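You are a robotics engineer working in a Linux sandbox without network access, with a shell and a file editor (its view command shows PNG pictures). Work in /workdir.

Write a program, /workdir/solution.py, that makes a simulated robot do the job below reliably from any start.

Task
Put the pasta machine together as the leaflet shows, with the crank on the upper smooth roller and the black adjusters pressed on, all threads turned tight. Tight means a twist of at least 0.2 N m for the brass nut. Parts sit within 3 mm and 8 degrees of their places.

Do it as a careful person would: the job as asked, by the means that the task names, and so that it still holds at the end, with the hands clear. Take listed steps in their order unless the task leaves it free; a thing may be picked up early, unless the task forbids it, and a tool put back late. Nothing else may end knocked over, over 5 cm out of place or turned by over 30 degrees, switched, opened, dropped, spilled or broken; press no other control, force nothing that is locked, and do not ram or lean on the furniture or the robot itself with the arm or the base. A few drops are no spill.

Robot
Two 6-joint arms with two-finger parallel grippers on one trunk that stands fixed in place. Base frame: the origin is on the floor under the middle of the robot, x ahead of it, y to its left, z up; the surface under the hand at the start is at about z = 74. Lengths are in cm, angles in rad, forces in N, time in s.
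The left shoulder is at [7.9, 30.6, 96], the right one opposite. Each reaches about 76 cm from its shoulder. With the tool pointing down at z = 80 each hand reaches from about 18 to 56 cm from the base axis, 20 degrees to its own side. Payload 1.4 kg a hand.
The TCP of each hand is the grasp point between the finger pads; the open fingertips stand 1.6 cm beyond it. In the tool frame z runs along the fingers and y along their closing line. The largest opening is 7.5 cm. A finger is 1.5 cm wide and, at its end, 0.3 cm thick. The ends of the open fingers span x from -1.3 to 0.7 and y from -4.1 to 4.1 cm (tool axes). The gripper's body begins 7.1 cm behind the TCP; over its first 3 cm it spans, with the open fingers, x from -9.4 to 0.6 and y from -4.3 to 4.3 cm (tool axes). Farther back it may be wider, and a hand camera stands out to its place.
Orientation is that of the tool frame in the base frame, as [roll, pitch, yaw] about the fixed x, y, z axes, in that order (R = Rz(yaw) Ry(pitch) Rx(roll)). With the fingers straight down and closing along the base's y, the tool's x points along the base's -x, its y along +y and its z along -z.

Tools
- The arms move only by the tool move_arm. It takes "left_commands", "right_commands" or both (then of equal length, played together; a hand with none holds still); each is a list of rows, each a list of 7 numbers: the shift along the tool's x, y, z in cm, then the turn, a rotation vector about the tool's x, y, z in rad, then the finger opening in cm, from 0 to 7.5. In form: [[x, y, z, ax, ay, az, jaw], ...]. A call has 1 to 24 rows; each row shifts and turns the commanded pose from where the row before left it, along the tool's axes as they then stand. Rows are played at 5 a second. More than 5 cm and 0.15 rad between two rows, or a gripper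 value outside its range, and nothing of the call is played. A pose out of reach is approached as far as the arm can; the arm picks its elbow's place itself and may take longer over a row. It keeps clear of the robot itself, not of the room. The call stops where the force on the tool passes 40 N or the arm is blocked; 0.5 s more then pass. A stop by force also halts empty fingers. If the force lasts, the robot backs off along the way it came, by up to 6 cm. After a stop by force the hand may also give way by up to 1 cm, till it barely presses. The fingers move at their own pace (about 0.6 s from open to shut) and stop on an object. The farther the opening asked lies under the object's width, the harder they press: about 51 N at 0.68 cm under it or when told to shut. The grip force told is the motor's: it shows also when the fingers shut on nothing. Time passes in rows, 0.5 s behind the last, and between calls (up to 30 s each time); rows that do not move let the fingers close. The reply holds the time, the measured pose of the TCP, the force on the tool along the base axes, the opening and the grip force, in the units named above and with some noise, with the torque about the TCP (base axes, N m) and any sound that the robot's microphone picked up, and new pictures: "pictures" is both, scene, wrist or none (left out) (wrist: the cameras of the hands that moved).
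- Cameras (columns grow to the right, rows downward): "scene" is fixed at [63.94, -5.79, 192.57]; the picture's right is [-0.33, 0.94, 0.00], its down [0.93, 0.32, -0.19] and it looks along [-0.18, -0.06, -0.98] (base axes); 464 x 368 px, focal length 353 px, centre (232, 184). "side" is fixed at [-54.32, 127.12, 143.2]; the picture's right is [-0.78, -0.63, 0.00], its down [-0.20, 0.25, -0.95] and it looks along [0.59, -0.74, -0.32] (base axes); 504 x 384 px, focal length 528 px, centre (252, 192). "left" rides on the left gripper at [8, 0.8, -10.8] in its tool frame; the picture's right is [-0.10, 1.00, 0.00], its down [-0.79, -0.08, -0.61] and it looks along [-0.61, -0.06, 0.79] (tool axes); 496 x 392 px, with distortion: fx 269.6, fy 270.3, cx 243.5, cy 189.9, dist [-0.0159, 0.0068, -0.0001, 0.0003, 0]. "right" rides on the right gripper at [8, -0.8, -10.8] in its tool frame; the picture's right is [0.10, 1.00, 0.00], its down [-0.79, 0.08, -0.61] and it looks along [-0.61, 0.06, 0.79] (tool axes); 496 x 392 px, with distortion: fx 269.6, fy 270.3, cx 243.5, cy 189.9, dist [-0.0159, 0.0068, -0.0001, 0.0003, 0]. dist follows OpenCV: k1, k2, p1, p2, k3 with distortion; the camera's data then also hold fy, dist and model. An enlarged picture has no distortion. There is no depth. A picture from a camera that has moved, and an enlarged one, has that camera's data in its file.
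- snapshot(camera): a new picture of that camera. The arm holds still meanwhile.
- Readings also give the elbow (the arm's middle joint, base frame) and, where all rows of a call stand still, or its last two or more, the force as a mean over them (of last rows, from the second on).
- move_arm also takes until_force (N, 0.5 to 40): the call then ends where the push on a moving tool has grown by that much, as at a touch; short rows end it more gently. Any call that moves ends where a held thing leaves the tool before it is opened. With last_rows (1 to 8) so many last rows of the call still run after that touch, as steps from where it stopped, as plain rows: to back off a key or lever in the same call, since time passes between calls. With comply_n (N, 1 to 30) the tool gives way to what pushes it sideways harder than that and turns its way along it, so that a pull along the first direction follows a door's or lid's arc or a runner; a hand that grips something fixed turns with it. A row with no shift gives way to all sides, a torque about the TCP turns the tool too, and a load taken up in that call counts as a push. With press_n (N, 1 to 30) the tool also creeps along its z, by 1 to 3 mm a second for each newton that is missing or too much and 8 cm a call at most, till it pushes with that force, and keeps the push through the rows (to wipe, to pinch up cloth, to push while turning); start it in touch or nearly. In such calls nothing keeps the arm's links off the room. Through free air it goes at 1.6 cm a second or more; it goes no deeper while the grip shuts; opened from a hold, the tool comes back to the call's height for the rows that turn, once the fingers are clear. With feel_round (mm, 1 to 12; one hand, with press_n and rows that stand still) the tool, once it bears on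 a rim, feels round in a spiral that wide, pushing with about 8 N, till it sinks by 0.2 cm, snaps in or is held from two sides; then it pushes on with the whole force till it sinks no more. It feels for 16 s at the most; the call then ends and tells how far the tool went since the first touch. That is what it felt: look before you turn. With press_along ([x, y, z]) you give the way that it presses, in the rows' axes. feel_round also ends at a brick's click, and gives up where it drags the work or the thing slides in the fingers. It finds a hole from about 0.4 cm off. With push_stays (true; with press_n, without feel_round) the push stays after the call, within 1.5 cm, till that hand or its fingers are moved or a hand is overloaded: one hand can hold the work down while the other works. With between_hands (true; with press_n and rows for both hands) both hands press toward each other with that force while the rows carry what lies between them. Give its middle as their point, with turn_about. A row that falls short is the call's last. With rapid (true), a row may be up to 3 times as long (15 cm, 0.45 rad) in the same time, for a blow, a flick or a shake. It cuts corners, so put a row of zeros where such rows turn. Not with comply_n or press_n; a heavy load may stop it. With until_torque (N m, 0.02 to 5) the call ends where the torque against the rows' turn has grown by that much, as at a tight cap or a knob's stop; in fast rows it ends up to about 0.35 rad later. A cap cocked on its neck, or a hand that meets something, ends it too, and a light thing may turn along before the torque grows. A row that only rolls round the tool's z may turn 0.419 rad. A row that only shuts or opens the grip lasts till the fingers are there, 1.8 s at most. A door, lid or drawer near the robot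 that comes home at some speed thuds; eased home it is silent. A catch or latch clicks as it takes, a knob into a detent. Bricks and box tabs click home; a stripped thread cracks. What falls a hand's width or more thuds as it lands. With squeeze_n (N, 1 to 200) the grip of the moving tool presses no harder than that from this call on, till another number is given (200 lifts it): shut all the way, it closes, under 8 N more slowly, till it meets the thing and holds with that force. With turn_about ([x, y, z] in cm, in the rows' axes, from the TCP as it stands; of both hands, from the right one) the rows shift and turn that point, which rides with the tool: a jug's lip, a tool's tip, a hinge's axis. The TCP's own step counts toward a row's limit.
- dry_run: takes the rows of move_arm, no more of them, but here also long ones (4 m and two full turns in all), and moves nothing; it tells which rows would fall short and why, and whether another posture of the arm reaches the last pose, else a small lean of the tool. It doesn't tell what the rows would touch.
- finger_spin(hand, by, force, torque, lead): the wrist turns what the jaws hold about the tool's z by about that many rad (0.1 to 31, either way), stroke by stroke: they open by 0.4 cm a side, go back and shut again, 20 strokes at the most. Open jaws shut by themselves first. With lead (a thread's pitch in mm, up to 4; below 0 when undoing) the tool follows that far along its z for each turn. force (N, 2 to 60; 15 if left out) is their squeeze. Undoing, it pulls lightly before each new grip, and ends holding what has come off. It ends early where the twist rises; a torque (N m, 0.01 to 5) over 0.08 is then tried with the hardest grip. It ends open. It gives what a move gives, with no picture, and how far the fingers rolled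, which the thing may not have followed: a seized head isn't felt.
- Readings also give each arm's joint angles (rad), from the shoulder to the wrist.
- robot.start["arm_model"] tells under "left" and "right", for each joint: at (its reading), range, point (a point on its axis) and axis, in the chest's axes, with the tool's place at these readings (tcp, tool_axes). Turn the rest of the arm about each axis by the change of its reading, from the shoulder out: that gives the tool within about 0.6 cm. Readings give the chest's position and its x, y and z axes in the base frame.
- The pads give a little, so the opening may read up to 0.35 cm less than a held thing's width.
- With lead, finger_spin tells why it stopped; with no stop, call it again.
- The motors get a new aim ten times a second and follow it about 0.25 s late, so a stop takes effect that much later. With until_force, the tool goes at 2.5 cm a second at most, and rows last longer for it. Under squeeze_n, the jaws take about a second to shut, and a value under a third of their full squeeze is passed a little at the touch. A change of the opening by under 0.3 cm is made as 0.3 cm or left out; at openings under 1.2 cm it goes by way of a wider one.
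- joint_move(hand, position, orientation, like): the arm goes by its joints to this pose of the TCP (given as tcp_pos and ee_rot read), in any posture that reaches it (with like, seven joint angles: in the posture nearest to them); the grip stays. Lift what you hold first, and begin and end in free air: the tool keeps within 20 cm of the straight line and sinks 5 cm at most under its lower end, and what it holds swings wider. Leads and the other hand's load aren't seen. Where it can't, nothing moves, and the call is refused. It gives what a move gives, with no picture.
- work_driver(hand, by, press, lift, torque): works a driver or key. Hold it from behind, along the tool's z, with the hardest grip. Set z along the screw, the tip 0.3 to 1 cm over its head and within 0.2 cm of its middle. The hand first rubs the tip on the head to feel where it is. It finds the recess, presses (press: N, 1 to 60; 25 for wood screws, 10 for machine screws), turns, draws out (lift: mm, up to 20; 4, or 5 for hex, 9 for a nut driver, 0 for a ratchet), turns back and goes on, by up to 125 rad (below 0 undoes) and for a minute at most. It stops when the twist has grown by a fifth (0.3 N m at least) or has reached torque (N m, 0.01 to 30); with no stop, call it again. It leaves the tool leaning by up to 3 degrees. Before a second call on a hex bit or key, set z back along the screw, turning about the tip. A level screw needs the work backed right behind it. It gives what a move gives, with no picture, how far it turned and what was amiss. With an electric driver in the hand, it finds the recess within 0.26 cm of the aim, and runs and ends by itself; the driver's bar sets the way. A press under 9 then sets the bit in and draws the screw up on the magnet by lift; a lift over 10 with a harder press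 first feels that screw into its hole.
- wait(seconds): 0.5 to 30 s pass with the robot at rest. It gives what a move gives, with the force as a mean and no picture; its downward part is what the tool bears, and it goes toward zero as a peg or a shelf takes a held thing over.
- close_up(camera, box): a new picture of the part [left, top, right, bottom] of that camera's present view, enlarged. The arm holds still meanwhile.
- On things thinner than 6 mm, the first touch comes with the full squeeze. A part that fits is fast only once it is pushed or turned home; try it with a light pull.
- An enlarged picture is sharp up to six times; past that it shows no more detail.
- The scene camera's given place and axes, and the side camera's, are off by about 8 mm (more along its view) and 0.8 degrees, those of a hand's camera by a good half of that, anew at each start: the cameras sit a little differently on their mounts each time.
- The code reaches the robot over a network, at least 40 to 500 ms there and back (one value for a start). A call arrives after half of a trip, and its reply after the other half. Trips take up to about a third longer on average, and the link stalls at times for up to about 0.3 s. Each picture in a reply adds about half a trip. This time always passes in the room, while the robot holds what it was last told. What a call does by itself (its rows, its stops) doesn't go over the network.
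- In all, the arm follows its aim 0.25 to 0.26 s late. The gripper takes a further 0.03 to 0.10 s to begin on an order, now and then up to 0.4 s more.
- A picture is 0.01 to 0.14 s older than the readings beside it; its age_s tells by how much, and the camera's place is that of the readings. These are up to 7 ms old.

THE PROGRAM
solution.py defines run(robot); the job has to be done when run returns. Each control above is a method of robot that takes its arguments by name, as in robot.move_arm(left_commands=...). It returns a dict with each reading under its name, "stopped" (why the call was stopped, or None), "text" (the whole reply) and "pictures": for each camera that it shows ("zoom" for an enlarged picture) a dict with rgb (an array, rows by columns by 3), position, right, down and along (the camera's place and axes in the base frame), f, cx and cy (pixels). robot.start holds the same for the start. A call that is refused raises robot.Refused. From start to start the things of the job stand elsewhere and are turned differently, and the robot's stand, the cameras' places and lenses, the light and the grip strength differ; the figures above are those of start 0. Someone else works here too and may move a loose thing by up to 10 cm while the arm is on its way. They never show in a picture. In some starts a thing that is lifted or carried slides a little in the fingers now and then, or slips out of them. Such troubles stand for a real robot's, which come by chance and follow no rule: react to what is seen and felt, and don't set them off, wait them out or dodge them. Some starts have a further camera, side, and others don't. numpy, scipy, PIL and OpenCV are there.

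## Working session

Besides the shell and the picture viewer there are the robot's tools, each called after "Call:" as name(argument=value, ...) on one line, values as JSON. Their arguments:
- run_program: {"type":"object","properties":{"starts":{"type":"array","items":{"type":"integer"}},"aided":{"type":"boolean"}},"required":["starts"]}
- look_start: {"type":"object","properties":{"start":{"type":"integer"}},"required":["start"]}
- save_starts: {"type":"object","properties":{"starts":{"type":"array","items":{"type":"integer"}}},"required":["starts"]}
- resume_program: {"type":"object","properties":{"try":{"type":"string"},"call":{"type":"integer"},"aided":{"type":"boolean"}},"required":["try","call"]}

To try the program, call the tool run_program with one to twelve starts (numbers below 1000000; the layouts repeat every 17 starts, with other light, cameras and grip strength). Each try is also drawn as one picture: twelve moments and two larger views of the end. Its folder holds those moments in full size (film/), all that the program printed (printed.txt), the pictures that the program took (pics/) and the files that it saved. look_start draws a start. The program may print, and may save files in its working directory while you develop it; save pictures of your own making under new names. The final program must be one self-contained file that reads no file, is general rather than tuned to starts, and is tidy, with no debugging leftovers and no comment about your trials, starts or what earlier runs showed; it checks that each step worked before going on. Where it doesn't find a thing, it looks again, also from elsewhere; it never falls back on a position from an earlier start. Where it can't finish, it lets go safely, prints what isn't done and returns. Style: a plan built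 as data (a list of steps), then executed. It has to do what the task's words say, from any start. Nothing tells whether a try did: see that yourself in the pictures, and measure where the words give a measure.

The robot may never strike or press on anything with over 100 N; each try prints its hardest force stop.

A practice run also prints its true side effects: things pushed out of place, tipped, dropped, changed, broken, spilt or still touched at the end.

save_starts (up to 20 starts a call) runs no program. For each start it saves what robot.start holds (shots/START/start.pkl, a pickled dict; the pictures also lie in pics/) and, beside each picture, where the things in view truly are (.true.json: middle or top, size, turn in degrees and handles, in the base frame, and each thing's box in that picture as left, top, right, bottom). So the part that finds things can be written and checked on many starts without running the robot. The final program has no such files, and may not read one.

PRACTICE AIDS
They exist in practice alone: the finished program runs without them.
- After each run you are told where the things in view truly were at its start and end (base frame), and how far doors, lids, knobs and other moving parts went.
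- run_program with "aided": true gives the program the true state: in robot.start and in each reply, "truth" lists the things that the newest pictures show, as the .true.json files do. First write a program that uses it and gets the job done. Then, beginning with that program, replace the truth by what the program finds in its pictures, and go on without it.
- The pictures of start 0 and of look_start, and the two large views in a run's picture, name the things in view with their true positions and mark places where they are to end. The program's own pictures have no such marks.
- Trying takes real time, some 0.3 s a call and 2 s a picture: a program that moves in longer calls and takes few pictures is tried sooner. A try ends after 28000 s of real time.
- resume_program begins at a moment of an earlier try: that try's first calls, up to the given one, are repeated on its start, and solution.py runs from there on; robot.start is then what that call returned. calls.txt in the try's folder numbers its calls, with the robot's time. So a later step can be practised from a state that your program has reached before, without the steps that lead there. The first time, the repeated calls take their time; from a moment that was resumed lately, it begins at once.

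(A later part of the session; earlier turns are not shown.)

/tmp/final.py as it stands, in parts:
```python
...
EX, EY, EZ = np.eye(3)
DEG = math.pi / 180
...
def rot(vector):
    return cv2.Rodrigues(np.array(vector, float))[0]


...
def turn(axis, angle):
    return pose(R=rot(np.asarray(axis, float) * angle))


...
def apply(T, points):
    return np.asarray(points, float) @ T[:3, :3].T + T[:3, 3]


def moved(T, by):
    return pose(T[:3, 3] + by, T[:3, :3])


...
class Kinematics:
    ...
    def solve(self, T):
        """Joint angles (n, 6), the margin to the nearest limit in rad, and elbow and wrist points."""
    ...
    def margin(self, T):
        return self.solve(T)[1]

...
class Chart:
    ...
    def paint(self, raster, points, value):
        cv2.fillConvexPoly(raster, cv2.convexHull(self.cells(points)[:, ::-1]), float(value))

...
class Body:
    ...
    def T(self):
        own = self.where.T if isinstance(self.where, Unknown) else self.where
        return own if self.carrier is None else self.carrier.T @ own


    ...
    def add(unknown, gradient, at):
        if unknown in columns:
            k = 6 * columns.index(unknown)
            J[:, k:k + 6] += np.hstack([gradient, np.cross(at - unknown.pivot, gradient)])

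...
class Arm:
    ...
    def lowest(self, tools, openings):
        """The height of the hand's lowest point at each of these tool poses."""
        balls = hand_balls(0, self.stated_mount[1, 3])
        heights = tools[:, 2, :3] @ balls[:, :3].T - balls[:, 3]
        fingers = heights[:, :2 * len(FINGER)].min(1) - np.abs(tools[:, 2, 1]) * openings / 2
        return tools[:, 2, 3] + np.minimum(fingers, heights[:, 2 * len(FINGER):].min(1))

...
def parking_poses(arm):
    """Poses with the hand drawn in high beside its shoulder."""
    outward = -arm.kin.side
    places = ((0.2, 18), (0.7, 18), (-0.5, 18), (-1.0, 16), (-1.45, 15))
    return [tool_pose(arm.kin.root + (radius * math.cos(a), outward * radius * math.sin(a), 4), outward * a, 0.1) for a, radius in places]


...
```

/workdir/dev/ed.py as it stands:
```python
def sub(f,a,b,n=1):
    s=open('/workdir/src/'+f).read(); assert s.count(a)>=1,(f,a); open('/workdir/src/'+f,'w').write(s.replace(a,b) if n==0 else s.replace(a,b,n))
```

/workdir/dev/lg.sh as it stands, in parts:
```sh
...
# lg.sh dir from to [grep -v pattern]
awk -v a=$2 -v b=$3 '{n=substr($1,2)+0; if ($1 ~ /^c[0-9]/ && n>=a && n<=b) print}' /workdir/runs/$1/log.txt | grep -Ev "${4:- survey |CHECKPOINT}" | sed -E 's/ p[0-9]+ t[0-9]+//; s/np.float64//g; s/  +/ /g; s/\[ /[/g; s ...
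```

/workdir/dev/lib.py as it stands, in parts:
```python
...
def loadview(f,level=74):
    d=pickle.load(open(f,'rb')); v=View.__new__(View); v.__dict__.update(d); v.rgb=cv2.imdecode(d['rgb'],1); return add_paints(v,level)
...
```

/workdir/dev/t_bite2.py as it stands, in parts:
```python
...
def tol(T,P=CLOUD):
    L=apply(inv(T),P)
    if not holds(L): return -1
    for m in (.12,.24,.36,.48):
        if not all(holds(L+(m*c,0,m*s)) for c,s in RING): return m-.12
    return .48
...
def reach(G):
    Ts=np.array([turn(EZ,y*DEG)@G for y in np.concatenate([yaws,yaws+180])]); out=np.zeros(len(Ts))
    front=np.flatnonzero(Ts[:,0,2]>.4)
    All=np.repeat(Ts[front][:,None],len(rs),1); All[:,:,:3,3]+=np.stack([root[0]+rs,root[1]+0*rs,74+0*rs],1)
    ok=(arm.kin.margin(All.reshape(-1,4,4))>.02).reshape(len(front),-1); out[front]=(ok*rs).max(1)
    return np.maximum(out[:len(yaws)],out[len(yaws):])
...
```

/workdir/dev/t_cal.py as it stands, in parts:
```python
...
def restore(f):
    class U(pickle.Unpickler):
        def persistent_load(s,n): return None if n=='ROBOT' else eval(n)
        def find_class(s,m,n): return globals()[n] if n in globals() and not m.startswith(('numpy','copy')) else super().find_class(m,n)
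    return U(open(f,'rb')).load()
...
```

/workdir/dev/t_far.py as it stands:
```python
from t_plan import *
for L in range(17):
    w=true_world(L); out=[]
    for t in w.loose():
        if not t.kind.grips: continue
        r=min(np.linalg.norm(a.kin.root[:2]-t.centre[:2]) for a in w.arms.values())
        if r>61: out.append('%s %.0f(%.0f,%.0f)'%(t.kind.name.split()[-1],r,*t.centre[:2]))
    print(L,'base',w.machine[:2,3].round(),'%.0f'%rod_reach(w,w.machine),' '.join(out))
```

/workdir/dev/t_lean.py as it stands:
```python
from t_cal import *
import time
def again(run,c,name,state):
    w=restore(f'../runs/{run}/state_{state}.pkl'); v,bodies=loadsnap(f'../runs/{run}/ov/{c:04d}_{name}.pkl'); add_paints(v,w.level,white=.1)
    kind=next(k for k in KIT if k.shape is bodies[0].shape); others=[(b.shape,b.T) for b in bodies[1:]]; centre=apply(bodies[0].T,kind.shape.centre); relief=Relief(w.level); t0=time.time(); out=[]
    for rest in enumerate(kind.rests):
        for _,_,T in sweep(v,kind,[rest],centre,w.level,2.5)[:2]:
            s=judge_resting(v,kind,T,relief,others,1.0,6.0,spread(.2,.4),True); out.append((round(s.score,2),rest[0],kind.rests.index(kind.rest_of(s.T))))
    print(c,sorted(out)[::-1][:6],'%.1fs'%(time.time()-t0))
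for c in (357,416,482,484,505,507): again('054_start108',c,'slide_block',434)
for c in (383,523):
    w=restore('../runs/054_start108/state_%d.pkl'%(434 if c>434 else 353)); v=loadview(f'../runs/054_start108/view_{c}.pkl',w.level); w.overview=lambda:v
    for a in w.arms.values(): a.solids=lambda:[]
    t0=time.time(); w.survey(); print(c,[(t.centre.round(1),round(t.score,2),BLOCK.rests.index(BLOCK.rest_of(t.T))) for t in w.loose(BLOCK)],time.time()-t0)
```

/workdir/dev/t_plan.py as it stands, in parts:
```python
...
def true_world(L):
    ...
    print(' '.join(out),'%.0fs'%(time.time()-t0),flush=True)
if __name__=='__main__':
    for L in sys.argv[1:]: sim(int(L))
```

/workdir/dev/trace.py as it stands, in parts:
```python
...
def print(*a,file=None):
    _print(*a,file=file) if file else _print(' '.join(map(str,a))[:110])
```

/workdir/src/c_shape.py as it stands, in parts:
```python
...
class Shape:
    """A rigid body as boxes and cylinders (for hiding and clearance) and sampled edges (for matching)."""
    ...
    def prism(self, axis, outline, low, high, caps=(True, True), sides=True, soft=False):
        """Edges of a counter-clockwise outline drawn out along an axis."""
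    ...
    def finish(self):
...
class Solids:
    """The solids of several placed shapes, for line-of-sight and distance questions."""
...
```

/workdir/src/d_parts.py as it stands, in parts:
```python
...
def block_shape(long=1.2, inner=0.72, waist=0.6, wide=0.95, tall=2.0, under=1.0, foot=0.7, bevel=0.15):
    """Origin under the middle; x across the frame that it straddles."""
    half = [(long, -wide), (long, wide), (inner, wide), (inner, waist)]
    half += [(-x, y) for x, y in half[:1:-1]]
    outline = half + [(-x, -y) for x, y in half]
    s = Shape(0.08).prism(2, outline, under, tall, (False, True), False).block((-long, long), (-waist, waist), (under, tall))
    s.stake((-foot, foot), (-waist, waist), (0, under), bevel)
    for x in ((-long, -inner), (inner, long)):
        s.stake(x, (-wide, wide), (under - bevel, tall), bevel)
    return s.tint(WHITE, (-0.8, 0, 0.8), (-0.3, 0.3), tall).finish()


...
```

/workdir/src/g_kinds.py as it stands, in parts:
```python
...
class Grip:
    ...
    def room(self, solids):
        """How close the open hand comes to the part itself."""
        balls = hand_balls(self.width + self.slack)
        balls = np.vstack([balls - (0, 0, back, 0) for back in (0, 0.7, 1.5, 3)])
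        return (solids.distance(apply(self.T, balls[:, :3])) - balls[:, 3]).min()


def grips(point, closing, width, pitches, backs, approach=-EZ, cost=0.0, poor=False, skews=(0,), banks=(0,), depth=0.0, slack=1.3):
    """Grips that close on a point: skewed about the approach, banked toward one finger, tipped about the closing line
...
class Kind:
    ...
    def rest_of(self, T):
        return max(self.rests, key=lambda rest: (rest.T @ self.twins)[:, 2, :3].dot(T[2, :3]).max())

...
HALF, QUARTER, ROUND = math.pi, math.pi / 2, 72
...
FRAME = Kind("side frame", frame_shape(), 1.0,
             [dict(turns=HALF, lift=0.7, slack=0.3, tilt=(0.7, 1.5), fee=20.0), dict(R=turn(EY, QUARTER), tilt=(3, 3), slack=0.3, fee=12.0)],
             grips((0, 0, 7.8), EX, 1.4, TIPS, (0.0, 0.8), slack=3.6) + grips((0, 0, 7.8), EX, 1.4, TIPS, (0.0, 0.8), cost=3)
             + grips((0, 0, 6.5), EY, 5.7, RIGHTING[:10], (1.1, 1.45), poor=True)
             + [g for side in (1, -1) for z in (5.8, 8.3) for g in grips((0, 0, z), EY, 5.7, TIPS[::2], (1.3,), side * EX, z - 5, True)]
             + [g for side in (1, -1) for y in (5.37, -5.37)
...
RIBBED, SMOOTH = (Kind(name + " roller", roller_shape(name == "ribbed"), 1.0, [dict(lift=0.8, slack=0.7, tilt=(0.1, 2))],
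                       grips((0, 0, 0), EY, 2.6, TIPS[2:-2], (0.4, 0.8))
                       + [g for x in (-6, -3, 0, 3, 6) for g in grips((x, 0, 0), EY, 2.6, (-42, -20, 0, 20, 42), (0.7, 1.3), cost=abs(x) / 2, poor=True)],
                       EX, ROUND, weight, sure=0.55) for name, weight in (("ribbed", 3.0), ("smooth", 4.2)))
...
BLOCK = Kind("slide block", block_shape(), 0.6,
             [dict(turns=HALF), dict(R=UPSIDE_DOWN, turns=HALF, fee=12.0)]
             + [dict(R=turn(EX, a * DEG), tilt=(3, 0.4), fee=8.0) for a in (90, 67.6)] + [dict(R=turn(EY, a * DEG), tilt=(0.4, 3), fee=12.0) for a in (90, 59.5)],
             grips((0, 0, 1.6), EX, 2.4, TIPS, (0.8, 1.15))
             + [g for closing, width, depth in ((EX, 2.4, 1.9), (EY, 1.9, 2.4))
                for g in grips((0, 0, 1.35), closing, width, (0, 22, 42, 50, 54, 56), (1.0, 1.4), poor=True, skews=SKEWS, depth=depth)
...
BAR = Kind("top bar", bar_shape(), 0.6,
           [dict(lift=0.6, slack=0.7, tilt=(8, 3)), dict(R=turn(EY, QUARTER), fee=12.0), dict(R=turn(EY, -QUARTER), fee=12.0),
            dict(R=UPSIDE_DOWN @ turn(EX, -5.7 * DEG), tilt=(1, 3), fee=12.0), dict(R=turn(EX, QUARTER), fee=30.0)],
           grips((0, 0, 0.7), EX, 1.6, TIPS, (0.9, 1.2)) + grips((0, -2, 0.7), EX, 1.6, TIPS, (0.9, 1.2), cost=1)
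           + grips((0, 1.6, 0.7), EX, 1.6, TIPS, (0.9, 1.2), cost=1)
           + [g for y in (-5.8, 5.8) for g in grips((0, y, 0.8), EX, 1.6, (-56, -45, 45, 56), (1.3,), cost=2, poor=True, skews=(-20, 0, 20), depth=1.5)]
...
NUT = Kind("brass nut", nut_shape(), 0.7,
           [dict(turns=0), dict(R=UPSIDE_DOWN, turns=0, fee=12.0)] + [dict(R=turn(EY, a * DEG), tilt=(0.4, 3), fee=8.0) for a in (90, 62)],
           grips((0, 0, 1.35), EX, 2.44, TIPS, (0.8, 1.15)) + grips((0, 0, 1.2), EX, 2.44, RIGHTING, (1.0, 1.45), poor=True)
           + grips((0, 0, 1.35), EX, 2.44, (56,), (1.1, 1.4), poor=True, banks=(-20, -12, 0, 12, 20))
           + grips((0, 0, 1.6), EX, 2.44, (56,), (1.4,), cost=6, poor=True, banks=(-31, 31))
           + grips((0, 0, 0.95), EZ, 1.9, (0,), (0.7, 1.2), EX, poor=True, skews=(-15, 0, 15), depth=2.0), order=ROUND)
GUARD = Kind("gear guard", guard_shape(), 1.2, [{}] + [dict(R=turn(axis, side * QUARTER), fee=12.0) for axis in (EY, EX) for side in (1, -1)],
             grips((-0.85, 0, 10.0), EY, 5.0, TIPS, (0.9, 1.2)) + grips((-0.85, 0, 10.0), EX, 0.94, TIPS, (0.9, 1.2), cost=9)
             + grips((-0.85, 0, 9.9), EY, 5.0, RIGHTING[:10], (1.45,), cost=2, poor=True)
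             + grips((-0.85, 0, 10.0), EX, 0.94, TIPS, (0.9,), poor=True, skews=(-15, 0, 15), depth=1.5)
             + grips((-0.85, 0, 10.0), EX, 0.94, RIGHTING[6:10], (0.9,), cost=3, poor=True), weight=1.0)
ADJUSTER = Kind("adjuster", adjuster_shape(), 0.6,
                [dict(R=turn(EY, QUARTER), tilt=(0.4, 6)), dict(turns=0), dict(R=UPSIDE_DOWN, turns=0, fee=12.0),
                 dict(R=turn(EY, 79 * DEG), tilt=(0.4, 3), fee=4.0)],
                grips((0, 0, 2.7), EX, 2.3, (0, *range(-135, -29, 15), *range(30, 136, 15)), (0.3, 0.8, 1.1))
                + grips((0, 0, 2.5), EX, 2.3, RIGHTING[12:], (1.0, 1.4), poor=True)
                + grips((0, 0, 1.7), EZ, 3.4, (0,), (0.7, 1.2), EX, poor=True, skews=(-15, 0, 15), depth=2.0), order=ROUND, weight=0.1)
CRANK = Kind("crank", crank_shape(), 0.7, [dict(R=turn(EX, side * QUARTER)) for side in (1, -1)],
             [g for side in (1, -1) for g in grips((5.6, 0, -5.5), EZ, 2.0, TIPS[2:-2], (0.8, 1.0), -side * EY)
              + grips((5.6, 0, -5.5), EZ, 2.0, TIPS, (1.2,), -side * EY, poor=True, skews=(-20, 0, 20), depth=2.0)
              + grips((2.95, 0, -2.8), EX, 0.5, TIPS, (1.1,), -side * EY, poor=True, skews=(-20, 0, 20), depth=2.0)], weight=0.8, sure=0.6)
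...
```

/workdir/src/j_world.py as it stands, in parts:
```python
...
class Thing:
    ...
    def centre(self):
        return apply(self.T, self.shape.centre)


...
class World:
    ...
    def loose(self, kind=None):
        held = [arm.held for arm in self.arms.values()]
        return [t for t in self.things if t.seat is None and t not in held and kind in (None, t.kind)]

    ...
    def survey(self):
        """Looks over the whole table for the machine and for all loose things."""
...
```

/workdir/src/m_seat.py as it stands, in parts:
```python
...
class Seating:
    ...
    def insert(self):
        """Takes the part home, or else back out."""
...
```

```bash
cd /workdir/dev; sed -i 's/    All=np.repeat/    if not len(front): return out[:len(yaws)]\n    All=np.repeat/' t_bite2.py; cat > /tmp/b2.py <<'E'
import sys; sys.path.insert(0,'/workdir/dev')
from t_bite2 import *
G=pickle.load(open('/tmp/bite0.pkl','rb'))+pickle.load(open('/tmp/bite1.pkl','rb')); print(len(G))
R=np.array([g[2] for g in G]); t=np.array([g[1] for g in G])
now=[]
for g in BLOCK.grips:
    if g.poor and g.T[2,2]<0 and arm.lowest(g.T[None],np.array([g.width+g.slack]))[0]>.05:
        r=reach(g.T)
        if r.max()>69: now.append((tol(g.T),r))
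Rn=np.array([g[1] for g in now]); tn=np.array([g[0] for g in now]); print(np.unique(tn.round(2),return_counts=True))
for m in (0,.12,.24,.36,.47): 
    print('now',m,' '.join('%.1f'%x for x in Rn[tn>=m-.001].max(0)[::2]) if (tn>=m-.001).any() else '')
    print('new',m,' '.join('%.1f'%x for x in R[t>=m-.001].max(0)[::2]))
for k in range(0,16,1):
    print(yaws[k],[(G[i][0],round(float(R[i,k]),1)) for m in (.24,.36,.47) for i in [np.where(t>=m-.001,R[:,k],0).argmax()]])
E
python3 /tmp/b2.py
```

```text
4244
(array([-1.  ,  0.  ,  0.12,  0.24,  0.36,  0.48]), array([ 36,  36,  20,  10,   4, 182]))
now 0 73.1 73.5 73.7 73.7 73.5 73.4 72.9 72.0 72.6 73.4 73.7 73.1 73.2 73.2 73.2
new 0 74.9 75.2 75.2 74.7 74.6 74.1 74.1 74.0 74.3 74.6 74.4 74.1 74.1 74.3 74.4
now 0.12 73.1 73.5 73.7 73.7 73.5 73.4 72.9 72.0 72.6 73.4 73.7 73.1 73.2 73.2 73.2
new 0.12 74.9 74.9 74.9 74.7 74.4 74.0 74.1 74.0 74.3 74.3 74.1 74.1 74.0 74.1 74.4
now 0.24 73.1 73.2 72.6 71.9 72.9 73.4 72.9 72.0 72.6 73.4 73.7 73.1 71.7 72.6 73.2
new 0.24 74.6 74.9 74.9 74.6 74.4 74.0 73.8 73.7 74.0 74.3 74.1 73.8 74.0 74.1 74.1
now 0.36 71.7 72.5 72.5 71.9 72.9 73.4 72.9 72.0 72.6 73.4 73.7 73.1 71.7 72.0 71.9
new 0.36 74.6 74.6 74.9 74.6 74.1 73.4 73.7 73.7 73.7 74.0 73.7 73.7 74.0 74.0 74.1
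now 0.47 71.7 72.5 72.5 71.9 72.9 73.4 72.9 72.0 72.6 73.4 73.7 73.1 71.7 72.0 71.9
new 0.47 73.5 73.7 73.5 73.4 73.4 73.4 73.4 72.9 73.5 74.0 73.7 73.7 73.1 73.1 73.2
0 [((1, 0.6, 1.65, -22, 31, 58, 1.4), 74.6), ((1, 0.6, 1.65, -22, 31, 58, 1.4), 74.6), ((1, 0.6, 1.65, -11, 20, 58, 1.4), 73.5)]
6 [((1, 0.6, 1.65, -22, 31, 58, 1.4), 74.6), ((1, 0.6, 1.65, -22, 31, 58, 1.4), 74.6), ((1, 0.6, 1.65, -11, 20, 58, 1.4), 73.7)]
12 [((1, 0.9, 1.65, -11, 31, 58, 1.4), 74.9), ((1, 0.6, 1.65, -11, 31, 58, 1.4), 74.6), ((1, 0.6, 1.65, -11, 20, 58, 1.4), 73.7)]
18 [((1, 0.9, 1.65, -11, 31, 58, 1.4), 74.9), ((1, 0.6, 1.65, -11, 31, 58, 1.4), 74.6), ((1, 0.6, 1.65, 0, 20, 58, 1.4), 73.7)]
24 [((1, 0.9, 1.65, 0, 31, 58, 1.4), 74.9), ((1, 0.9, 1.65, 0, 31, 58, 1.4), 74.9), ((1, 0.6, 1.65, 0, 20, 58, 1.4), 73.5)]
30 [((1, 0.9, 1.65, 0, 31, 58, 1.4), 74.7), ((1, 0.9, 1.65, 0, 31, 58, 1.4), 74.7), ((1, 0.6, 1.65, 11, 20, 58, 1.4), 73.5)]
36 [((1, 0.6, 1.65, 11, 31, 58, 1.4), 74.6), ((1, 0.6, 1.65, 11, 31, 58, 1.4), 74.6), ((1, 0.6, 1.65, 11, 20, 58, 1.4), 73.4)]
42 [((1, 0.6, 1.65, 11, 31, 58, 1.4), 74.4), ((1, 0.6, 1.65, 11, 31, 58, 1.4), 74.4), ((0, 0, 1.65, -11, -31, 54, 1.4), 73.2)]
48 [((1, 0.6, 1.65, 22, 31, 58, 1.4), 74.4), ((1, 0.6, 1.65, 11, 31, 58, 1.4), 74.1), ((0, 0, 1.65, -11, -31, 54, 1.4), 73.4)]
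54 [((1, 0.6, 1.65, 22, 31, 58, 1.4), 74.3), ((1, 0.6, 1.65, 11, 31, 58, 1.4), 73.5), ((0, 0, 1.65, -11, -31, 54, 1.4), 73.2)]
60 [((1, 0.6, 1.65, 22, 31, 58, 1.4), 74.0), ((0, 0, 1.65, 0, -31, 54, 1.4), 73.4), ((0, 0, 1.65, 0, -31, 54, 1.4), 73.4)]
66 [((0, 0.6, 1.65, 0, -31, 54, 1.4), 73.8), ((0, 0.3, 1.65, 11, -31, 54, 1.4), 73.5), ((0, 0, 1.65, 0, -31, 54, 1.4), 73.2)]
72 [((0, 0.6, 1.65, 11, -31, 54, 1.4), 73.8), ((0, 0.3, 1.65, 11, -31, 54, 1.4), 73.7), ((0, 0, 1.65, 11, -31, 54, 1.4), 73.4)]
78 [((0, 0.6, 1.65, 11, -31, 54, 1.4), 73.8), ((0, 0, 1.65, -32, 31, 56, 1.4), 73.5), ((0, 0, 1.65, 11, -31, 54, 1.4), 73.2)]
84 [((0, 0, 1.65, -32, 31, 56, 1.4), 73.7), ((0, 0, 1.65, -32, 31, 56, 1.4), 73.7), ((0, 0.3, 1.65, 11, -20, 56, 1.4), 72.9)]
90 [((0, 0.3, 1.65, -22, 31, 56, 1.4), 73.8), ((0, 0, 1.65, -32, 31, 56, 1.4), 73.7), ((0, 0.3, 1.65, -11, 20, 58, 1.4), 73.2)]
```

```bash
cd /workdir/dev; cat > /tmp/b3.py <<'E'
import sys; sys.path.insert(0,'/workdir/dev')
from t_bite2 import *
R=Rotation.from_euler('xyz',[2.384,.777,2.215]).as_matrix(); B=rot(EZ*149*DEG)
rel=[B.T@R, (B@rot(EZ*HALF)).T@R]
d=[min(np.linalg.norm(g.T[:3,:3]-r) for r in rel) for g in BLOCK.grips]
for k in np.argsort(d)[:6]:
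    g=BLOCK.grips[k]; print(round(d[k],2),g.width,round(g.cost,1),round(g.slack,2),apply(g.T,(0,0,1.4)).round(2),tol(g.T),reach(g.T).max())
G=pickle.load(open('/tmp/bite0.pkl','rb'))+pickle.load(open('/tmp/bite1.pkl','rb')); D={g[0]:g for g in G}
for c in (0,1):
  for shy,z,bank,pitch,back in ((0,1.35,0,56,1.4),(0,1.35,0,54,1.1),(.3,1.35,0,56,1.4),(.6,1.35,0,56,1.4),(.6,1.5,0,56,1.1),(.6,1.65,0,56,.8),(.9,1.5,0,56,1.1),(.9,1.35,0,56,1.4),(0,1.35,20,56,1.4),(0,1.35,-20,54,1.4),(.3,1.5,20,56,1.4),(.3,1.5,-20,54,1.4),(.6,1.5,20,56,1.4),(.6,1.5,-20,54,1.4),(.6,1.65,20,58,1.4),(0,1.65,31,56,1.4),(0,1.65,-31,54,1.4),(.6,1.65,31,56,1.4),(.6,1.65,-31,54,1.4)):
    print(c,shy,z,bank,pitch,back,' '.join('%5.2f'%D[k][1] if k in D else '    -' for s in (-32,-22,-11,0,11,22,32) for k in [(c,shy,z,s,bank,pitch,back)]),'%.1f'%max([D[k][2].max() for s in (-11,0,11) for k in [(c,shy,z,s,bank,pitch,back)] if k in D]+[0]))
E
python3 /tmp/b3.py
```

```text
0.05 1.9 15.2 1.22 [0.   0.   1.55] -1 73.35000000000028
0.05 1.9 15.2 1.22 [-0.    0.    1.55] -1 73.35000000000028
0.08 1.9 15.2 1.22 [0.   0.   1.55] 0.12 73.65000000000029
0.08 1.9 15.2 1.22 [-0.    0.    1.55] 0.12 73.65000000000029
0.23 1.9 7.1 1.22 [0.  0.  1.3] 0.0 72.00000000000023
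0.23 1.9 7.1 1.22 [ 0.  -0.   1.3] 0.0 72.00000000000023
0 0 1.35 0 56 1.4  0.48  0.48  0.48  0.48  0.48  0.48  0.48 71.7
0 0 1.35 0 54 1.1  0.48  0.48  0.48  0.48  0.48  0.48  0.48 70.8
0 0.3 1.35 0 56 1.4  0.36  0.48  0.48  0.48  0.48  0.48  0.36 72.0
0 0.6 1.35 0 56 1.4  0.12  0.36  0.48  0.48  0.48  0.36  0.12 72.3
0 0.6 1.5 0 56 1.1  0.36  0.48  0.48  0.48  0.48  0.48  0.36 72.0
0 0.6 1.65 0 56 0.8  0.48  0.48  0.48  0.48  0.48  0.48  0.48 71.7
0 0.9 1.5 0 56 1.1  0.12  0.24  0.48  0.48  0.48  0.24  0.12 72.3
0 0.9 1.35 0 56 1.4     -  0.00  0.24  0.48  0.24  0.00     - 72.6
0 0 1.35 20 56 1.4  0.48  0.48  0.48  0.48  0.48  0.48  0.36 72.6
0 0 1.35 -20 54 1.4  0.36  0.48  0.48  0.48  0.48  0.48  0.48 72.0
0 0.3 1.5 20 56 1.4  0.12  0.36  0.48  0.48  0.48  0.36  0.12 72.9
0 0.3 1.5 -20 54 1.4  0.12  0.36  0.48  0.48  0.48  0.36  0.12 72.3
0 0.6 1.5 20 56 1.4     -  0.00  0.36  0.48  0.36  0.12     - 73.2
0 0.6 1.5 -20 54 1.4     -  0.12  0.36  0.48  0.36  0.00     - 72.6
0 0.6 1.65 20 58 1.4     -  0.00  0.24  0.48  0.24  0.00     - 73.7
0 0 1.65 31 56 1.4  0.36  0.36  0.48  0.48  0.48  0.24  0.24 73.7
0 0 1.65 -31 54 1.4  0.12  0.24  0.48  0.48  0.48  0.36  0.36 73.4
0 0.6 1.65 31 56 1.4     -  0.12  0.24  0.24  0.12     -     - 74.3
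0 0.6 1.65 -31 54 1.4     -     -  0.00  0.24  0.24  0.00     - 73.8
1 0 1.35 0 56 1.4  0.48     -  0.00  0.48  0.00     -  0.48 71.7
1 0 1.35 0 54 1.1  0.36  0.12  0.24  0.48  0.24  0.12  0.36 70.8
1 0.3 1.35 0 56 1.4  0.48  0.24  0.12  0.48  0.12  0.24  0.48 72.0
1 0.6 1.35 0 56 1.4  0.48  0.48  0.36  0.48  0.36  0.48  0.48 72.3
1 0.6 1.5 0 56 1.1  0.48  0.24  0.12  0.48  0.12  0.24  0.48 72.0
1 0.6 1.65 0 56 0.8  0.48  0.00     -  0.48     -  0.00  0.48 71.7
1 0.9 1.5 0 56 1.1  0.48  0.48  0.36  0.48  0.36  0.48  0.48 72.3
1 0.9 1.35 0 56 1.4  0.12  0.36  0.48  0.48  0.48  0.36  0.12 72.6
1 0 1.35 20 56 1.4  0.36  0.12  0.00  0.48     -  0.00  0.12 72.6
1 0 1.35 -20 54 1.4  0.00     -     -  0.36  0.00  0.12  0.36 72.0
1 0.3 1.5 20 56 1.4  0.36  0.36  0.36  0.48  0.12  0.12  0.24 72.9
1 0.3 1.5 -20 54 1.4  0.24  0.12  0.12  0.48  0.36  0.36  0.36 72.3
1 0.6 1.5 20 56 1.4  0.12  0.36  0.48  0.48  0.36  0.36  0.12 73.2
1 0.6 1.5 -20 54 1.4  0.12  0.36  0.36  0.48  0.48  0.36  0.12 72.6
1 0.6 1.65 20 58 1.4  0.12  0.24  0.48  0.48  0.48  0.24  0.00 73.7
1 0 1.65 31 56 1.4  0.12  0.00  0.00  0.00  0.00     -     - 73.7
1 0 1.65 -31 54 1.4     -     -     -  0.00  0.00  0.00  0.12 73.4
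1 0.6 1.65 31 56 1.4  0.12  0.36  0.36  0.36  0.36  0.12     - 74.3
1 0.6 1.65 -31 54 1.4     -  0.00  0.36  0.36  0.36  0.36  0.12 73.8
```

```bash
cd /workdir/dev; sed -n 7,24p ../src/c_shape.py; sed -n 88,104p ../src/c_shape.py; cat ../src/c_tground.py; grep -n "\.spots" ../src/*.py | cut -c1-170; cat > /tmp/b4.py <<'E'
import sys; sys.path.insert(0,'/workdir/dev')
from t_plan import *
w=true_world(13); arm=w.arms['left']; root=arm.kin.root; rs=np.arange(58,76,.25)
def table(kind,G,down,step,yaws=range(0,180,15)):
    tw=kind.twins[::step]; out=[]
    for y in yaws:
        Ts=np.array([turn(EZ,y*DEG)@down@t@g.T for t in tw for g in G]); op=np.array([g.width+g.slack for t in tw for g in G])
        Ts=Ts[(arm.lowest(Ts,op)>.05)&(Ts[:,2,2]<0)&(Ts[:,0,2]>.1)]
        All=np.repeat(Ts[:,None],len(rs),1); All[:,:,:3,3]+=np.stack([root[0]+rs,root[1]+0*rs,74+0*rs],1)
        out.append(((arm.kin.margin(All.reshape(-1,4,4))>.02).reshape(len(Ts),-1)*rs).max() if len(Ts) else 0)
    return ' '.join('%.1f'%x for x in out)
if __name__=='__main__':
    k=SMOOTH; S=Solids([(k.shape,np.eye(4))]); ok=lambda G:[g for g in G if g.room(S)>-.1]
    for ph in (0,5):
        down=k.rests[0].down@turn(EX,ph*DEG); print('now   ',len(k.grips),table(k,k.grips,down,2))
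        for sk,depth in ((20,2.5),(20,3.5),(35,3.5),(35,4.5)):
            G=ok(grips((0,0,0),EY,2.6,(-54,-42,42,54),(1.3,),poor=True,skews=(-sk,sk),depth=depth)); print(sk,depth,len(G),table(k,G,down,2))
    print(len(BLOCK.grips))
    for r in BLOCK.rests: print(table(BLOCK,BLOCK.grips,r.down,1,range(0,360,24)))
E
python3 /tmp/b4.py
```

```text
class Shape:
    """A rigid body as boxes and cylinders (for hiding and clearance) and sampled edges (for matching)."""

    def __init__(self, spacing=0.2):
        self.spacing = spacing
        self.solid_list, self.edge_list, self.cones, self.spot_list = [], [], [], []

    def tint(self, paint, x=0.0, y=0.0, z=0.0):
        """A grid of points at which pictures show this paint."""
        grid = np.stack(np.meshgrid(x, y, z, paint), -1).reshape(-1, 4)
        self.spot_list.append(grid.astype(float))
        return self

    def block(self, x, y, z):
        low, high = np.array([x, y, z], float).T
        self.solid_list.append((pose((low + high) / 2), np.abs(high - low) / 2, False))
        return self

    def finish(self):
        self.edges = np.vstack(self.edge_list) if self.edge_list else np.zeros((0, 13))
        spots = np.vstack(self.spot_list or [np.zeros((0, 4))])
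        self.spots, self.paints = spots[:, :3], spots[:, 3].astype(int)
        self.frames = np.array([s[0] for s in self.solid_list])
        self.halves = np.array([s[1] for s in self.solid_list])
        self.round = np.array([s[2] for s in self.solid_list])
        ring = np.arange(12) * math.pi / 6
        corners = np.array([(x, y, z) for x in (-1, 1) for y in (-1, 1) for z in (-1, 1)])
        barrel = np.array([(math.cos(a), math.sin(a), z) for a in ring for z in (-1, 1)])
        self.hulls = [apply(T, (barrel if is_round else corners) * half) for T, half, is_round in self.solid_list]
        self.corners = np.vstack(self.hulls)
        self.centre = (self.corners.min(0) + self.corners.max(0)) / 2
        self.radius = float(np.linalg.norm(self.corners - self.centre, axis=1).max())
        self.outline, self.skin = self.surface(1.5), self.surface(min(0.5, self.radius / 4))
        return self

# ---------------------------------------------------------------- maps of the table

class Chart:
    """A raster over the table."""

    CELL, ORIGIN, SIZE = 0.25, np.array([10.0, -75.0]), (340, 600)

    def cells(self, points):
        return np.round((points[..., :2] - self.ORIGIN) / self.CELL).astype(np.int32)

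    def paint(self, raster, points, value):
        cv2.fillConvexPoly(raster, cv2.convexHull(self.cells(points)[:, ::-1]), float(value))

    def read(self, raster, points):
        cells = np.clip(self.cells(points), 0, np.array(self.SIZE) - 1)
        return raster[cells[..., 0], cells[..., 1]]


class Relief(Chart):
    """The heights of the table and of the things, up to a top, on which a fallen part can come to lie."""

    def __init__(self, level, placed=(), top=3.4):
        self.level, self.placed, self.heights = level, placed, np.full(self.SIZE, level, np.float32)
        for hull in sorted((apply(T, hull) for shape, T in placed for hull in shape.hulls), key=lambda hull: hull[:, 2].max()):
            if hull[:, 2].max() < level + top:
                self.paint(self.heights, hull, hull[:, 2].max())

    def under(self, shape, T):
        """Points of a shape and the heights under them; a graze at its rim does not count."""
        points, centre = apply(T, shape.skin), apply(T, shape.centre)
        inward = unit((centre - points) * (1, 1, 0) + 1e-6)
        return points, np.minimum(self.read(self.heights, points), self.read(self.heights, points + 0.4 * inward))

    def sunk(self, shape, T):
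        points, heights = self.under(shape, T)
        return max(0.0, np.percentile(heights - points[:, 2], 98) - 0.3)

    def bears(self, shape, T):
        return self.under(shape, T)[1].max() > self.level + 0.1

    def settle(self, shape, T, eye):
        """The pose, about the same for this eye, in which a shape rests on what is under it."""
        for _ in range(2 * int(self.bears(shape, T))):
            (points, heights), centre = self.under(shape, T), apply(T, shape.centre)
            levers = np.column_stack([np.ones(len(points)), (points - centre)[:, :2]])
            rise, a, b = linprog((1, 0, 0), -levers, points[:, 2] - heights, bounds=[(None, None)] + 2 * [(-0.035 * shape.radius, 0.035 * shape.radius)]).x
            T = nudge(T, np.concatenate([(eye - centre) * rise / (eye - centre)[2], (b, -a, 0)]), centre)
        return T
../src/c_shape.py:91:        self.spots, self.paints = spots[:, :3], spots[:, 3].astype(int)
../src/f_find.py:67:    points, paints = apply(T, shape.spots), shape.paints
../src/f_find.py:227:        if best is not None and best.score > 0.4 and on_table(best.centre) and view.marks(allowed, apply(best.T, shape.spots)).mean() > 0.3:
../src/f_find.py:236:        if np.mean(taken.distance(apply(sighting.T, shape.spots)) < 0) < 0.3:
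../src/j_world.py:107:                local = (apply(T, shape.spots) - cameras[:, None, :3, 3]) @ cameras[:, :3, :3]
../src/j_world.py:310:        if thing.score > 0.6 and Solids(others).hidden(view.T[:3, 3], apply(thing.T, shape.spots)).mean() > 0.8:
now    119 72.8 74.0 73.8 72.0 69.2 67.5 65.8 67.5 69.2 72.0 73.8 74.0
20 2.5 8 70.0 70.8 70.8 69.2 66.8 64.2 60.8 64.2 66.8 69.2 70.8 70.8
20 3.5 8 70.0 70.8 70.8 69.2 66.8 64.2 60.8 64.2 66.8 69.2 70.8 70.8
35 3.5 8 67.8 69.8 70.8 70.8 69.2 67.0 64.5 67.0 69.2 70.8 70.8 69.8
35 4.5 8 67.8 69.8 70.8 70.8 69.2 67.0 64.5 67.0 69.2 70.8 70.8 69.8
now    119 72.8 73.5 72.8 70.5 67.5 65.8 64.0 65.8 67.5 70.5 72.8 73.5
20 2.5 8 70.0 70.5 69.8 69.2 68.2 66.2 62.8 66.2 68.2 70.5 71.5 71.2
20 3.5 8 70.0 70.5 69.8 69.2 68.2 66.2 62.8 66.2 68.2 70.5 71.5 71.2
35 3.5 8 67.8 69.5 70.0 70.2 70.0 68.8 66.2 68.8 70.0 70.2 70.0 69.5
35 4.5 8 67.8 69.5 70.0 70.2 70.0 68.8 66.2 68.8 70.0 70.2 70.0 69.5
804
73.0 73.2 73.2 73.2 72.0 73.2 73.5 73.5 73.2 73.2 73.5 72.5 72.8 73.5 73.5
70.2 69.0 65.8 69.5 70.2 68.0 67.0 70.0 70.0 67.0 68.0 70.2 69.5 65.8 69.0
60.0 58.8 65.0 68.2 69.0 67.0 62.2 0.0 64.2 63.2 69.0 71.5 70.8 66.5 62.0
61.8 0.0 62.5 65.2 65.8 64.0 60.2 59.2 64.0 63.8 67.0 69.2 68.5 65.0 63.8
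69.0 67.8 63.8 0.0 62.2 64.2 68.0 71.2 71.2 68.0 64.2 62.2 0.0 63.8 67.8
68.8 67.5 63.5 62.2 66.2 66.2 58.5 59.0 59.0 58.5 66.2 66.2 62.2 63.5 67.5
```

```bash
cd /workdir/dev; python3 t_far.py; sed -n 40,60p t_plan.py; sed -n 1,384p ../src/m_seat.py | grep -n "^def \|^class "
```

```text
0 base [50. -7.] 52 guard 63(62,-1) block 62(66,-14) roller 62(68,21)
1 base [59. 12.] 64 bar 64(66,-6)
2 base [46.  1.] 46 
3 base [57.  4.] 57 
4 base [46.  7.] 49 
5 base [51. -4.] 52 guard 63(64,-3) block 63(66,8)
6 base [52.  9.] 55 guard 64(66,7)
7 base [51. -2.] 52 guard 69(68,-1) block 64(66,7)
8 base [46.  6.] 48 nut 62(62,-3) adjuster 62(64,-9)
9 base [51.  9.] 55 guard 64(64,3) block 66(72,32)
10 base [50.  9.] 54 block 62(62,3) bar 65(67,-7)
11 base [50. -1.] 49 guard 62(66,15) nut 63(66,-11)
12 base [63.  8.] 62 guard 68(74,35)
13 base [55.  0.] 53 guard 63(68,20) frame 61(67,-29) block 63(66,9) block 65(68,-9) block 69(70,5) block 72(73,-5)
14 base [55.  5.] 56 guard 66(70,17) block 68(67,1) block 71(77,29) roller 64(68,43) nut 66(71,-26)
15 base [50.  1.] 49 guard 65(64,-1) block 64(67,10) roller 65(71,28)
16 base [55.  6.] 57 guard 69(71,8) frame 63(68,-18) frame 62(68,-24) nut 69(70,-4)
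                if w.loose(s.kind): w.loose(s.kind)[0].seat=s.T
    except Trouble as e: out.append('FAIL(%s)'%e)
    print(' '.join(out),'%.0fs'%(time.time()-t0),flush=True)
if __name__=='__main__':
    for L in sys.argv[1:]: sim(int(L))
3:class Seat:
26:def fetch(world, seat):
66:class Seating:
286:def measure(world, arm, thing, out=EZ, heights=(0.0,)):
306:def height_in(world, arm, seat, heights, first_look=0):
322:def is_reversed(world, arm, bar):
337:def install(world, seat):
369:def nearest_arm(world, seat):
```

```bash
cd /workdir/dev; cat > /tmp/b5.py <<'E'
import sys; sys.path.insert(0,'/tmp')
from b4 import *
for k in (SMOOTH,BAR,CRANK,NUT,ADJUSTER,GUARD,FRAME,BLOCK):
    for n,r in enumerate(k.rests):
        if len(sys.argv)>1 and k.name not in sys.argv: continue
        if r.fee and k is not FRAME and len(sys.argv)==1: continue
        down=moved(r.down,-apply(r.down,k.shape.centre)*(1,1,0))
        print('%-13s'%k.name,n,len(k.grips),table(k,k.grips,down,max(1,len(k.twins)//36),range(0,360,20)),flush=True)
E
python3 /tmp/b5.py; sed -n 1,64p ../src/m_seat.py
```

```text
smooth roller 0 119 73.2 74.5 73.0 69.5 66.8 66.8 69.0 72.2 73.5 72.2 73.5 72.2 69.0 66.8 66.8 69.5 73.0 74.5
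top bar       0 449 71.2 72.5 73.5 74.0 73.2 73.2 74.0 73.5 72.5 71.2 70.0 69.0 72.5 73.2 73.2 72.5 69.0 70.0
crank         0 272 67.8 68.8 69.2 69.8 69.5 69.0 68.8 71.5 72.0 71.0 70.0 67.8 68.5 69.0 69.5 69.8 68.0 67.0
crank         1 272 67.8 67.0 68.0 69.8 69.5 69.0 68.5 67.8 70.0 71.0 72.0 71.5 68.8 69.0 69.5 69.8 69.2 68.8
brass nut     0 176 73.5 73.5 73.5 73.5 73.5 73.5 73.5 73.5 73.5 73.5 73.5 73.5 73.5 73.5 73.5 73.5 73.5 73.5
adjuster      0 154 69.5 69.8 68.0 67.2 69.2 69.2 67.2 67.2 69.0 68.8 69.0 67.2 67.2 69.2 69.2 67.2 68.0 69.8
adjuster      1 154 72.5 72.5 72.5 72.5 72.5 72.5 72.5 72.5 72.5 72.5 72.5 72.5 72.5 72.5 72.5 72.5 72.5 72.5
gear guard    0 181 75.8 75.0 71.0 72.8 74.8 74.5 71.8 70.0 73.5 74.5 73.5 70.0 71.8 74.5 74.8 72.8 71.0 75.0
side frame    0 340 75.5 75.8 75.8 75.2 75.8 75.8 75.2 75.8 75.8 75.5 75.8 75.8 75.2 75.8 75.8 75.2 75.8 75.8
side frame    1 340 66.0 66.0 67.5 67.0 64.2 64.0 69.0 71.2 70.8 71.8 70.8 71.2 69.0 64.0 64.2 67.0 67.5 66.0
slide block   0 804 73.0 73.2 73.2 73.5 72.5 72.0 73.2 73.5 73.5 73.0 73.2 73.2 73.5 72.5 72.0 73.2 73.5 73.5
# ---------------------------------------------------------------- seating a part in the machine

class Seat:
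    """Where a part belongs in the machine's frame, and the straight way in.

    gates are the heights over the seat at which the part can catch (at the first also by ledge lower), rest is the
    height to which it sinks by itself, shy is an offset that keeps it off its neighbours till the last gate,
    push lists the forces that send it home, and rolls are the turns about the way in with which it is put on.
    A watched seat takes only such grips as let the hand's camera see the machine."""

    def __init__(self, name, kind, T, gates, out=EZ, ledge=0.0, rest=0.0, shy=(0, 0, 0), most_lean=math.pi, push=(), rolls=(0.0,), watched=True):
        self.name, self.kind, self.T, self.gates, self.out, self.ledge, self.watched = name, kind, T, gates, out, ledge, watched
        self.rest, self.shy, self.most_lean, self.push = rest, np.array(shy, float), most_lean, push
        self.entries = [T @ turn(out, roll) for roll in rolls]

    def stations(self, world, thing, holder=None):
        way = world.machine[:3, :3] @ self.out * (self.gates[0] + HOVER)
        most_lean = self.most_lean + 8 * DEG * bool(holder)
        return [Station(world, thing, world.machine @ T, way, True, self.watched, most_lean, holder) for T in self.entries]


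HOVER = 1.2
PROBES = [math.sqrt(max(0, k - 2)) * np.array([math.cos(2.4 * k), math.sin(2.4 * k)]) for k in range(32)]


def fetch(world, seat):
    """Gets a part for this seat into a hand that can seat it, regripping on the table if need be."""
    for arm in world.arms.values():
        if arm.held:
            look_at_held(world, arm)
            T = handiest(seat.stations(world, arm.held, arm), world.obstacles()) if arm.held.kind is seat.kind else None
            if T is not None:
                return use(world, arm), T
            put_away(world, arm)
    is_found = lambda least: any(t.score > least for t in world.loose(seat.kind))
    if not is_found(0.6):
        look_over_table(world)
    if not is_found(0.6 if seat.kind in world.fallen or any(kind is seat.kind for kind, _ in world.refuted) else 0.0):
        search_closely(world, seat.kind)
    for thing in in_the_way(world, world.machine, [t for t in world.loose() if t.fell and t.score > 0.6]):
        set_aside(world, thing)
    for _ in range(10):
        things, options = sorted(world.loose(seat.kind), key=lambda t: t.score < 0.6), []
        if not things:
            raise Trouble(f"no {seat.kind.name} is in sight")
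        for thing in things:
            chain = plan_move(world, thing, seat.stations(world, thing))
            if chain:
                price = len(chain) + chain[0][0].best[chain[0][1]] / 8 + 3 * (thing.score < 0.6)
                options.append((price, len(options), thing, chain))
                if price < 2:
                    break
        if not options:
            make_room(world, things)
            continue
        _, _, thing, chain = min(options)
        start, column, station = chain[0]
        arm, T, grip = start.choice(column)
        if pick(world, use(world, arm), thing, T, grip):
            if station.final:
                return arm, station.choice(column)[1]
            put_down(world, arm, station.choice(column)[1])
    raise Trouble(f"no grip works for the {seat.kind.name}")
```

```bash
cd /workdir; for d in runs/04[4-9]_* runs/05[0-5]_*; do [ -f $d/log.txt ] && ! grep -q "DROP" $d/log.txt && grep -H " LOST " $d/log.txt | sed -e 's#runs/##; s#/log.txt:# #; s/ p[0-9]* t[0-9]* LOST//'; done | awk '{printf "%s; ", $0} END {print ""}' | tr -s ' ' | fold -w 230; grep -l "floor" runs/*/printed.txt 2>/dev/null | head
```

```text
044_start67 c129 side frame [45.01 -8.23 95.56]; 047_start85 c175 side frame [42.12 5.64 96.2 ]; 050_start96 c282 slide block [45.6 30.73 83.15]; 050_start96 c939 top bar [ 41.21 -27.58 77.9 ]; 050_start96 c999 top bar [40.15 46.5
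 89.49]; 050_start97 c307 ribbed roller [41. 41.74 80.04]; 050_start98 c193 ribbed roller [50.37 33.52 80.44]; 052_start81 c93 slide block [ 42.56 -46.66 77.43]; 052_start81 c142 slide block [ 51.25 -45.28 77.15]; 053_start101 c30
8 slide block [37.39 18.03 78.47]; 053_start103 c276 side frame [ 56.52 -13.18 84.84]; 053_start103 c460 slide block [ 46.69 -36.94 82.88]; 053_start104 c826 adjuster [ 34.35 -42.99 84.87]; 053_start104 c902 crank [28.89 -2.45 78.
09]; 054_start106 c475 top bar [ 38.1 -36.8 75.44]; 054_start107 c81 brass nut [40.88 45.18 77.26]; 054_start111 c362 top bar [ 39.59 -24.71 79.31]; 054_start111 c466 brass nut [32.46 -5.67 89.16]; 054_start111 c550 brass nut [47.
22 13.7 78.78]; 055_start113 c74 slide block [39.34 48.28 76.89]; 055_start113 c673 top bar [ 41.4 -26.99 76.67]; 055_start113 c1100 adjuster [ 42.73 -18.62 78.46]; 055_start113 c1244 crank [ 37.58 -17.66 93.42]; 055_start113 c127
6 crank [ 34.21 -18.85 92.4 ]; 055_start115 c355 slide block [51.38 48.36 77.46]; 
```

```bash
cd /workdir/dev; python3 - <<'E'
from ed import sub
sub('c_shape.py','''    """A rigid body as boxes and cylinders (for hiding and clearance) and sampled edges (for matching)."""

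    def __init__(self, spacing=0.2):
        self.spacing = spacing
''','''    """A rigid body as boxes and cylinders (for hiding and clearance), sampled edges (for matching) and spots of paint.

    The paint shows by rise above its spots, whichever side of the body is up."""

    def __init__(self, spacing=0.2, rise=0.0):
        self.spacing, self.rise = spacing, rise
''')
sub('d_parts.py','s = Shape(0.08).prism(2, outline, under, tall','s = Shape(0.08, rise=0.7).prism(2, outline, under, tall')
sub('d_parts.py','(-0.3, 0.3), tall).finish()','(-0.3, 0.3), tall - s.rise).finish()')
sub('f_find.py','points, paints = apply(T, shape.spots), shape.paints','points, paints = apply(T, shape.spots) + shape.rise * EZ, shape.paints')
E
cd ..; python3 dev/build.py dev/trace.py; cat dev/lib.py | head -20; python3 /tmp/c115.py; cd dev; python3 t_lean.py 2>&1 | sed 's/np.float64//g'
```

```text
import glob,pickle,json,sys,os
for _f in sorted(glob.glob(os.environ.get('SRC','/workdir/src')+'/*.py')):
    exec(compile(open(_f).read(),_f,'exec'),globals())
np.set_printoptions(precision=3,suppress=True,linewidth=170)
from mont import mont
from PIL import Image
def start(s): return pickle.load(open(f'/workdir/shots/{s}/start.pkl','rb'))
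def truth(s):
    T={}
    for f in glob.glob(f'/workdir/shots/{s%17}/pics/*.true.json'):
        for t in json.load(open(f))['things']: T[(t['name'],tuple(t['centre']))]=t
    return [T[k] for k in sorted(T)]
def loadpic(f):
    d=json.load(open(f[:-4]+'.json')); d['rgb']=np.array(Image.open(f).convert('RGB')); return d
def overlay(v,bodies,scale=2,crop=None,gain=1.0):
    im=cv2.resize(np.clip(v.rgb*float(gain),0,255).astype(np.uint8),None,fx=scale,fy=scale,interpolation=cv2.INTER_CUBIC)
    bl=Solids((b.shape,b.T) for b in bodies)
    for b in bodies:
        if not b.matched: continue
        e=v.visible(b.shape,b.T,bl,most=3000)
view_644 [(np.float64(0.73), 2, np.float64(0.61)), (np.float64(0.59), 4, np.float64(0.53)), (np.float64(0.57), 5, np.float64(0.49)), (np.float64(0.52), 4, np.float64(0.46)), (np.float64(0.49), 0, np.float64(0.45)), (np.float64(0.49), 0, np.float64(0.41))]
view_644 [(np.float64(0.81), 3, np.float64(0.59)), (np.float64(0.58), 2, np.float64(0.36)), (np.float64(0.53), 4, np.float64(0.34)), (np.float64(0.48), 2, np.float64(0.33)), (np.float64(0.47), 4, np.float64(0.37)), (np.float64(0.47), 5, np.float64(0.37))]
ov/0410_slide_block [(np.float64(0.82), 2, np.float64(0.56)), (np.float64(0.56), 4, np.float64(0.5)), (np.float64(0.46), 0, np.float64(0.36)), (np.float64(0.35), 1, np.float64(0.34)), (np.float64(0.33), 0, np.float64(0.41)), (np.float64(0.33), 1, np.float64(0.41))]
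ov/0412_slide_block [(np.float64(0.82), 2, np.float64(0.48)), (np.float64(0.37), 3, np.float64(0.34)), (np.float64(0.34), 4, np.float64(0.32)), (np.float64(0.33), 0, np.float64(0.26)), (np.float64(0.31), 4, np.float64(0.35)), (np.float64(0.31), 5, np.float64(0.37))]
357 [((0.92), 0, 0), ((0.44), 3, 3), ((0.4), 2, 2), ((0.37), 1, 1), ((0.35), 2, 2), ((0.33), 4, 4)] 1.8s
416 [((0.95), 0, 0), ((0.51), 2, 2), ((0.43), 3, 3), ((0.42), 2, 2), ((0.38), 3, 3), ((0.37), 1, 1)] 1.9s
482 [((0.86), 5, 5), ((0.55), 0, 0), ((0.54), 4, 4), ((0.52), 4, 4), ((0.45), 2, 2), ((0.43), 1, 1)] 1.6s
484 [((0.83), 5, 5), ((0.49), 0, 0), ((0.47), 4, 4), ((0.44), 4, 4), ((0.43), 1, 1), ((0.42), 3, 3)] 1.7s
505 [((0.83), 5, 5), ((0.38), 2, 2), ((0.38), 0, 0), ((0.35), 4, 4), ((0.34), 4, 4), ((0.29), 3, 3)] 1.9s
507 [((0.74), 5, 5), ((0.47), 4, 4), ((0.41), 3, 3), ((0.36), 3, 3), ((0.35), 0, 0), ((0.34), 2, 2)] 2.1s
383 [(array([57.4, 43.1, 75.2]), (0.8), 0), (array([63. , 37.8, 75.2]), (0.71), 5)] 3.4005215167999268
523 [(array([ 37.1, -10.7,  75.2]), (0.72), 5)] 2.133714437484741
```

```bash
cd /workdir/dev; cat > /tmp/s115.py <<'E'
import sys; sys.path.insert(0,'/workdir/dev')
from t_cal import *
for c in (373,388,403,500,515,555,570,629,644,659):
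    w=restore('../runs/055_start115/state_342.pkl'); v=loadview(f'../runs/055_start115/view_{c}.pkl',w.level); w.overview=lambda:v
    w.fallen.add(BLOCK); w.things=[t for t in w.things if t not in w.loose(BLOCK)]
    for a in w.arms.values(): a.solids=lambda:[]; a.read=a.kin.solve(parking_poses(a)[2])[0][0]
    t0=time.time(); w.survey(); print(c,[(t.centre.round(1),round(float(t.score),2),BLOCK.rests.index(BLOCK.rest_of(t.T))) for t in w.loose(BLOCK)],'%.1fs'%(time.time()-t0))
E
python3 /tmp/s115.py
```

```text
373 [(array([73.3, -4. , 75. ]), 0.89, 0), (array([52.4, 56.9, 75. ]), 0.76, 2)] 5.3s
388 [(array([73.3, -4. , 75. ]), 0.87, 0), (array([52.4, 56.9, 75. ]), 0.77, 2)] 4.8s
403 [(array([73.3, -4. , 75. ]), 0.89, 0), (array([52.4, 56.9, 75. ]), 0.76, 2)] 4.7s
500 [(array([74.6, -2.8, 74.9]), 0.79, 3), (array([52.3, 56.9, 75. ]), 0.74, 2)] 4.9s
515 [(array([74.6, -2.8, 74.9]), 0.79, 3), (array([52.3, 56.9, 75. ]), 0.74, 2)] 4.8s
555 [(array([74.6, -2.8, 74.9]), 0.79, 3), (array([52.3, 56.9, 75. ]), 0.74, 2)] 5.9s
570 [(array([74.6, -2.8, 74.9]), 0.79, 3), (array([52.3, 56.9, 75. ]), 0.74, 2)] 5.1s
629 [(array([74.6, -2.8, 74.9]), 0.79, 3), (array([52.3, 56.9, 75. ]), 0.74, 2)] 5.0s
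644 [(array([74.6, -2.8, 74.9]), 0.79, 3), (array([52.3, 56.9, 75. ]), 0.73, 2)] 5.9s
659 [(array([74.6, -2.8, 74.9]), 0.79, 3), (array([52.3, 56.9, 75. ]), 0.74, 2)] 4.9s
```

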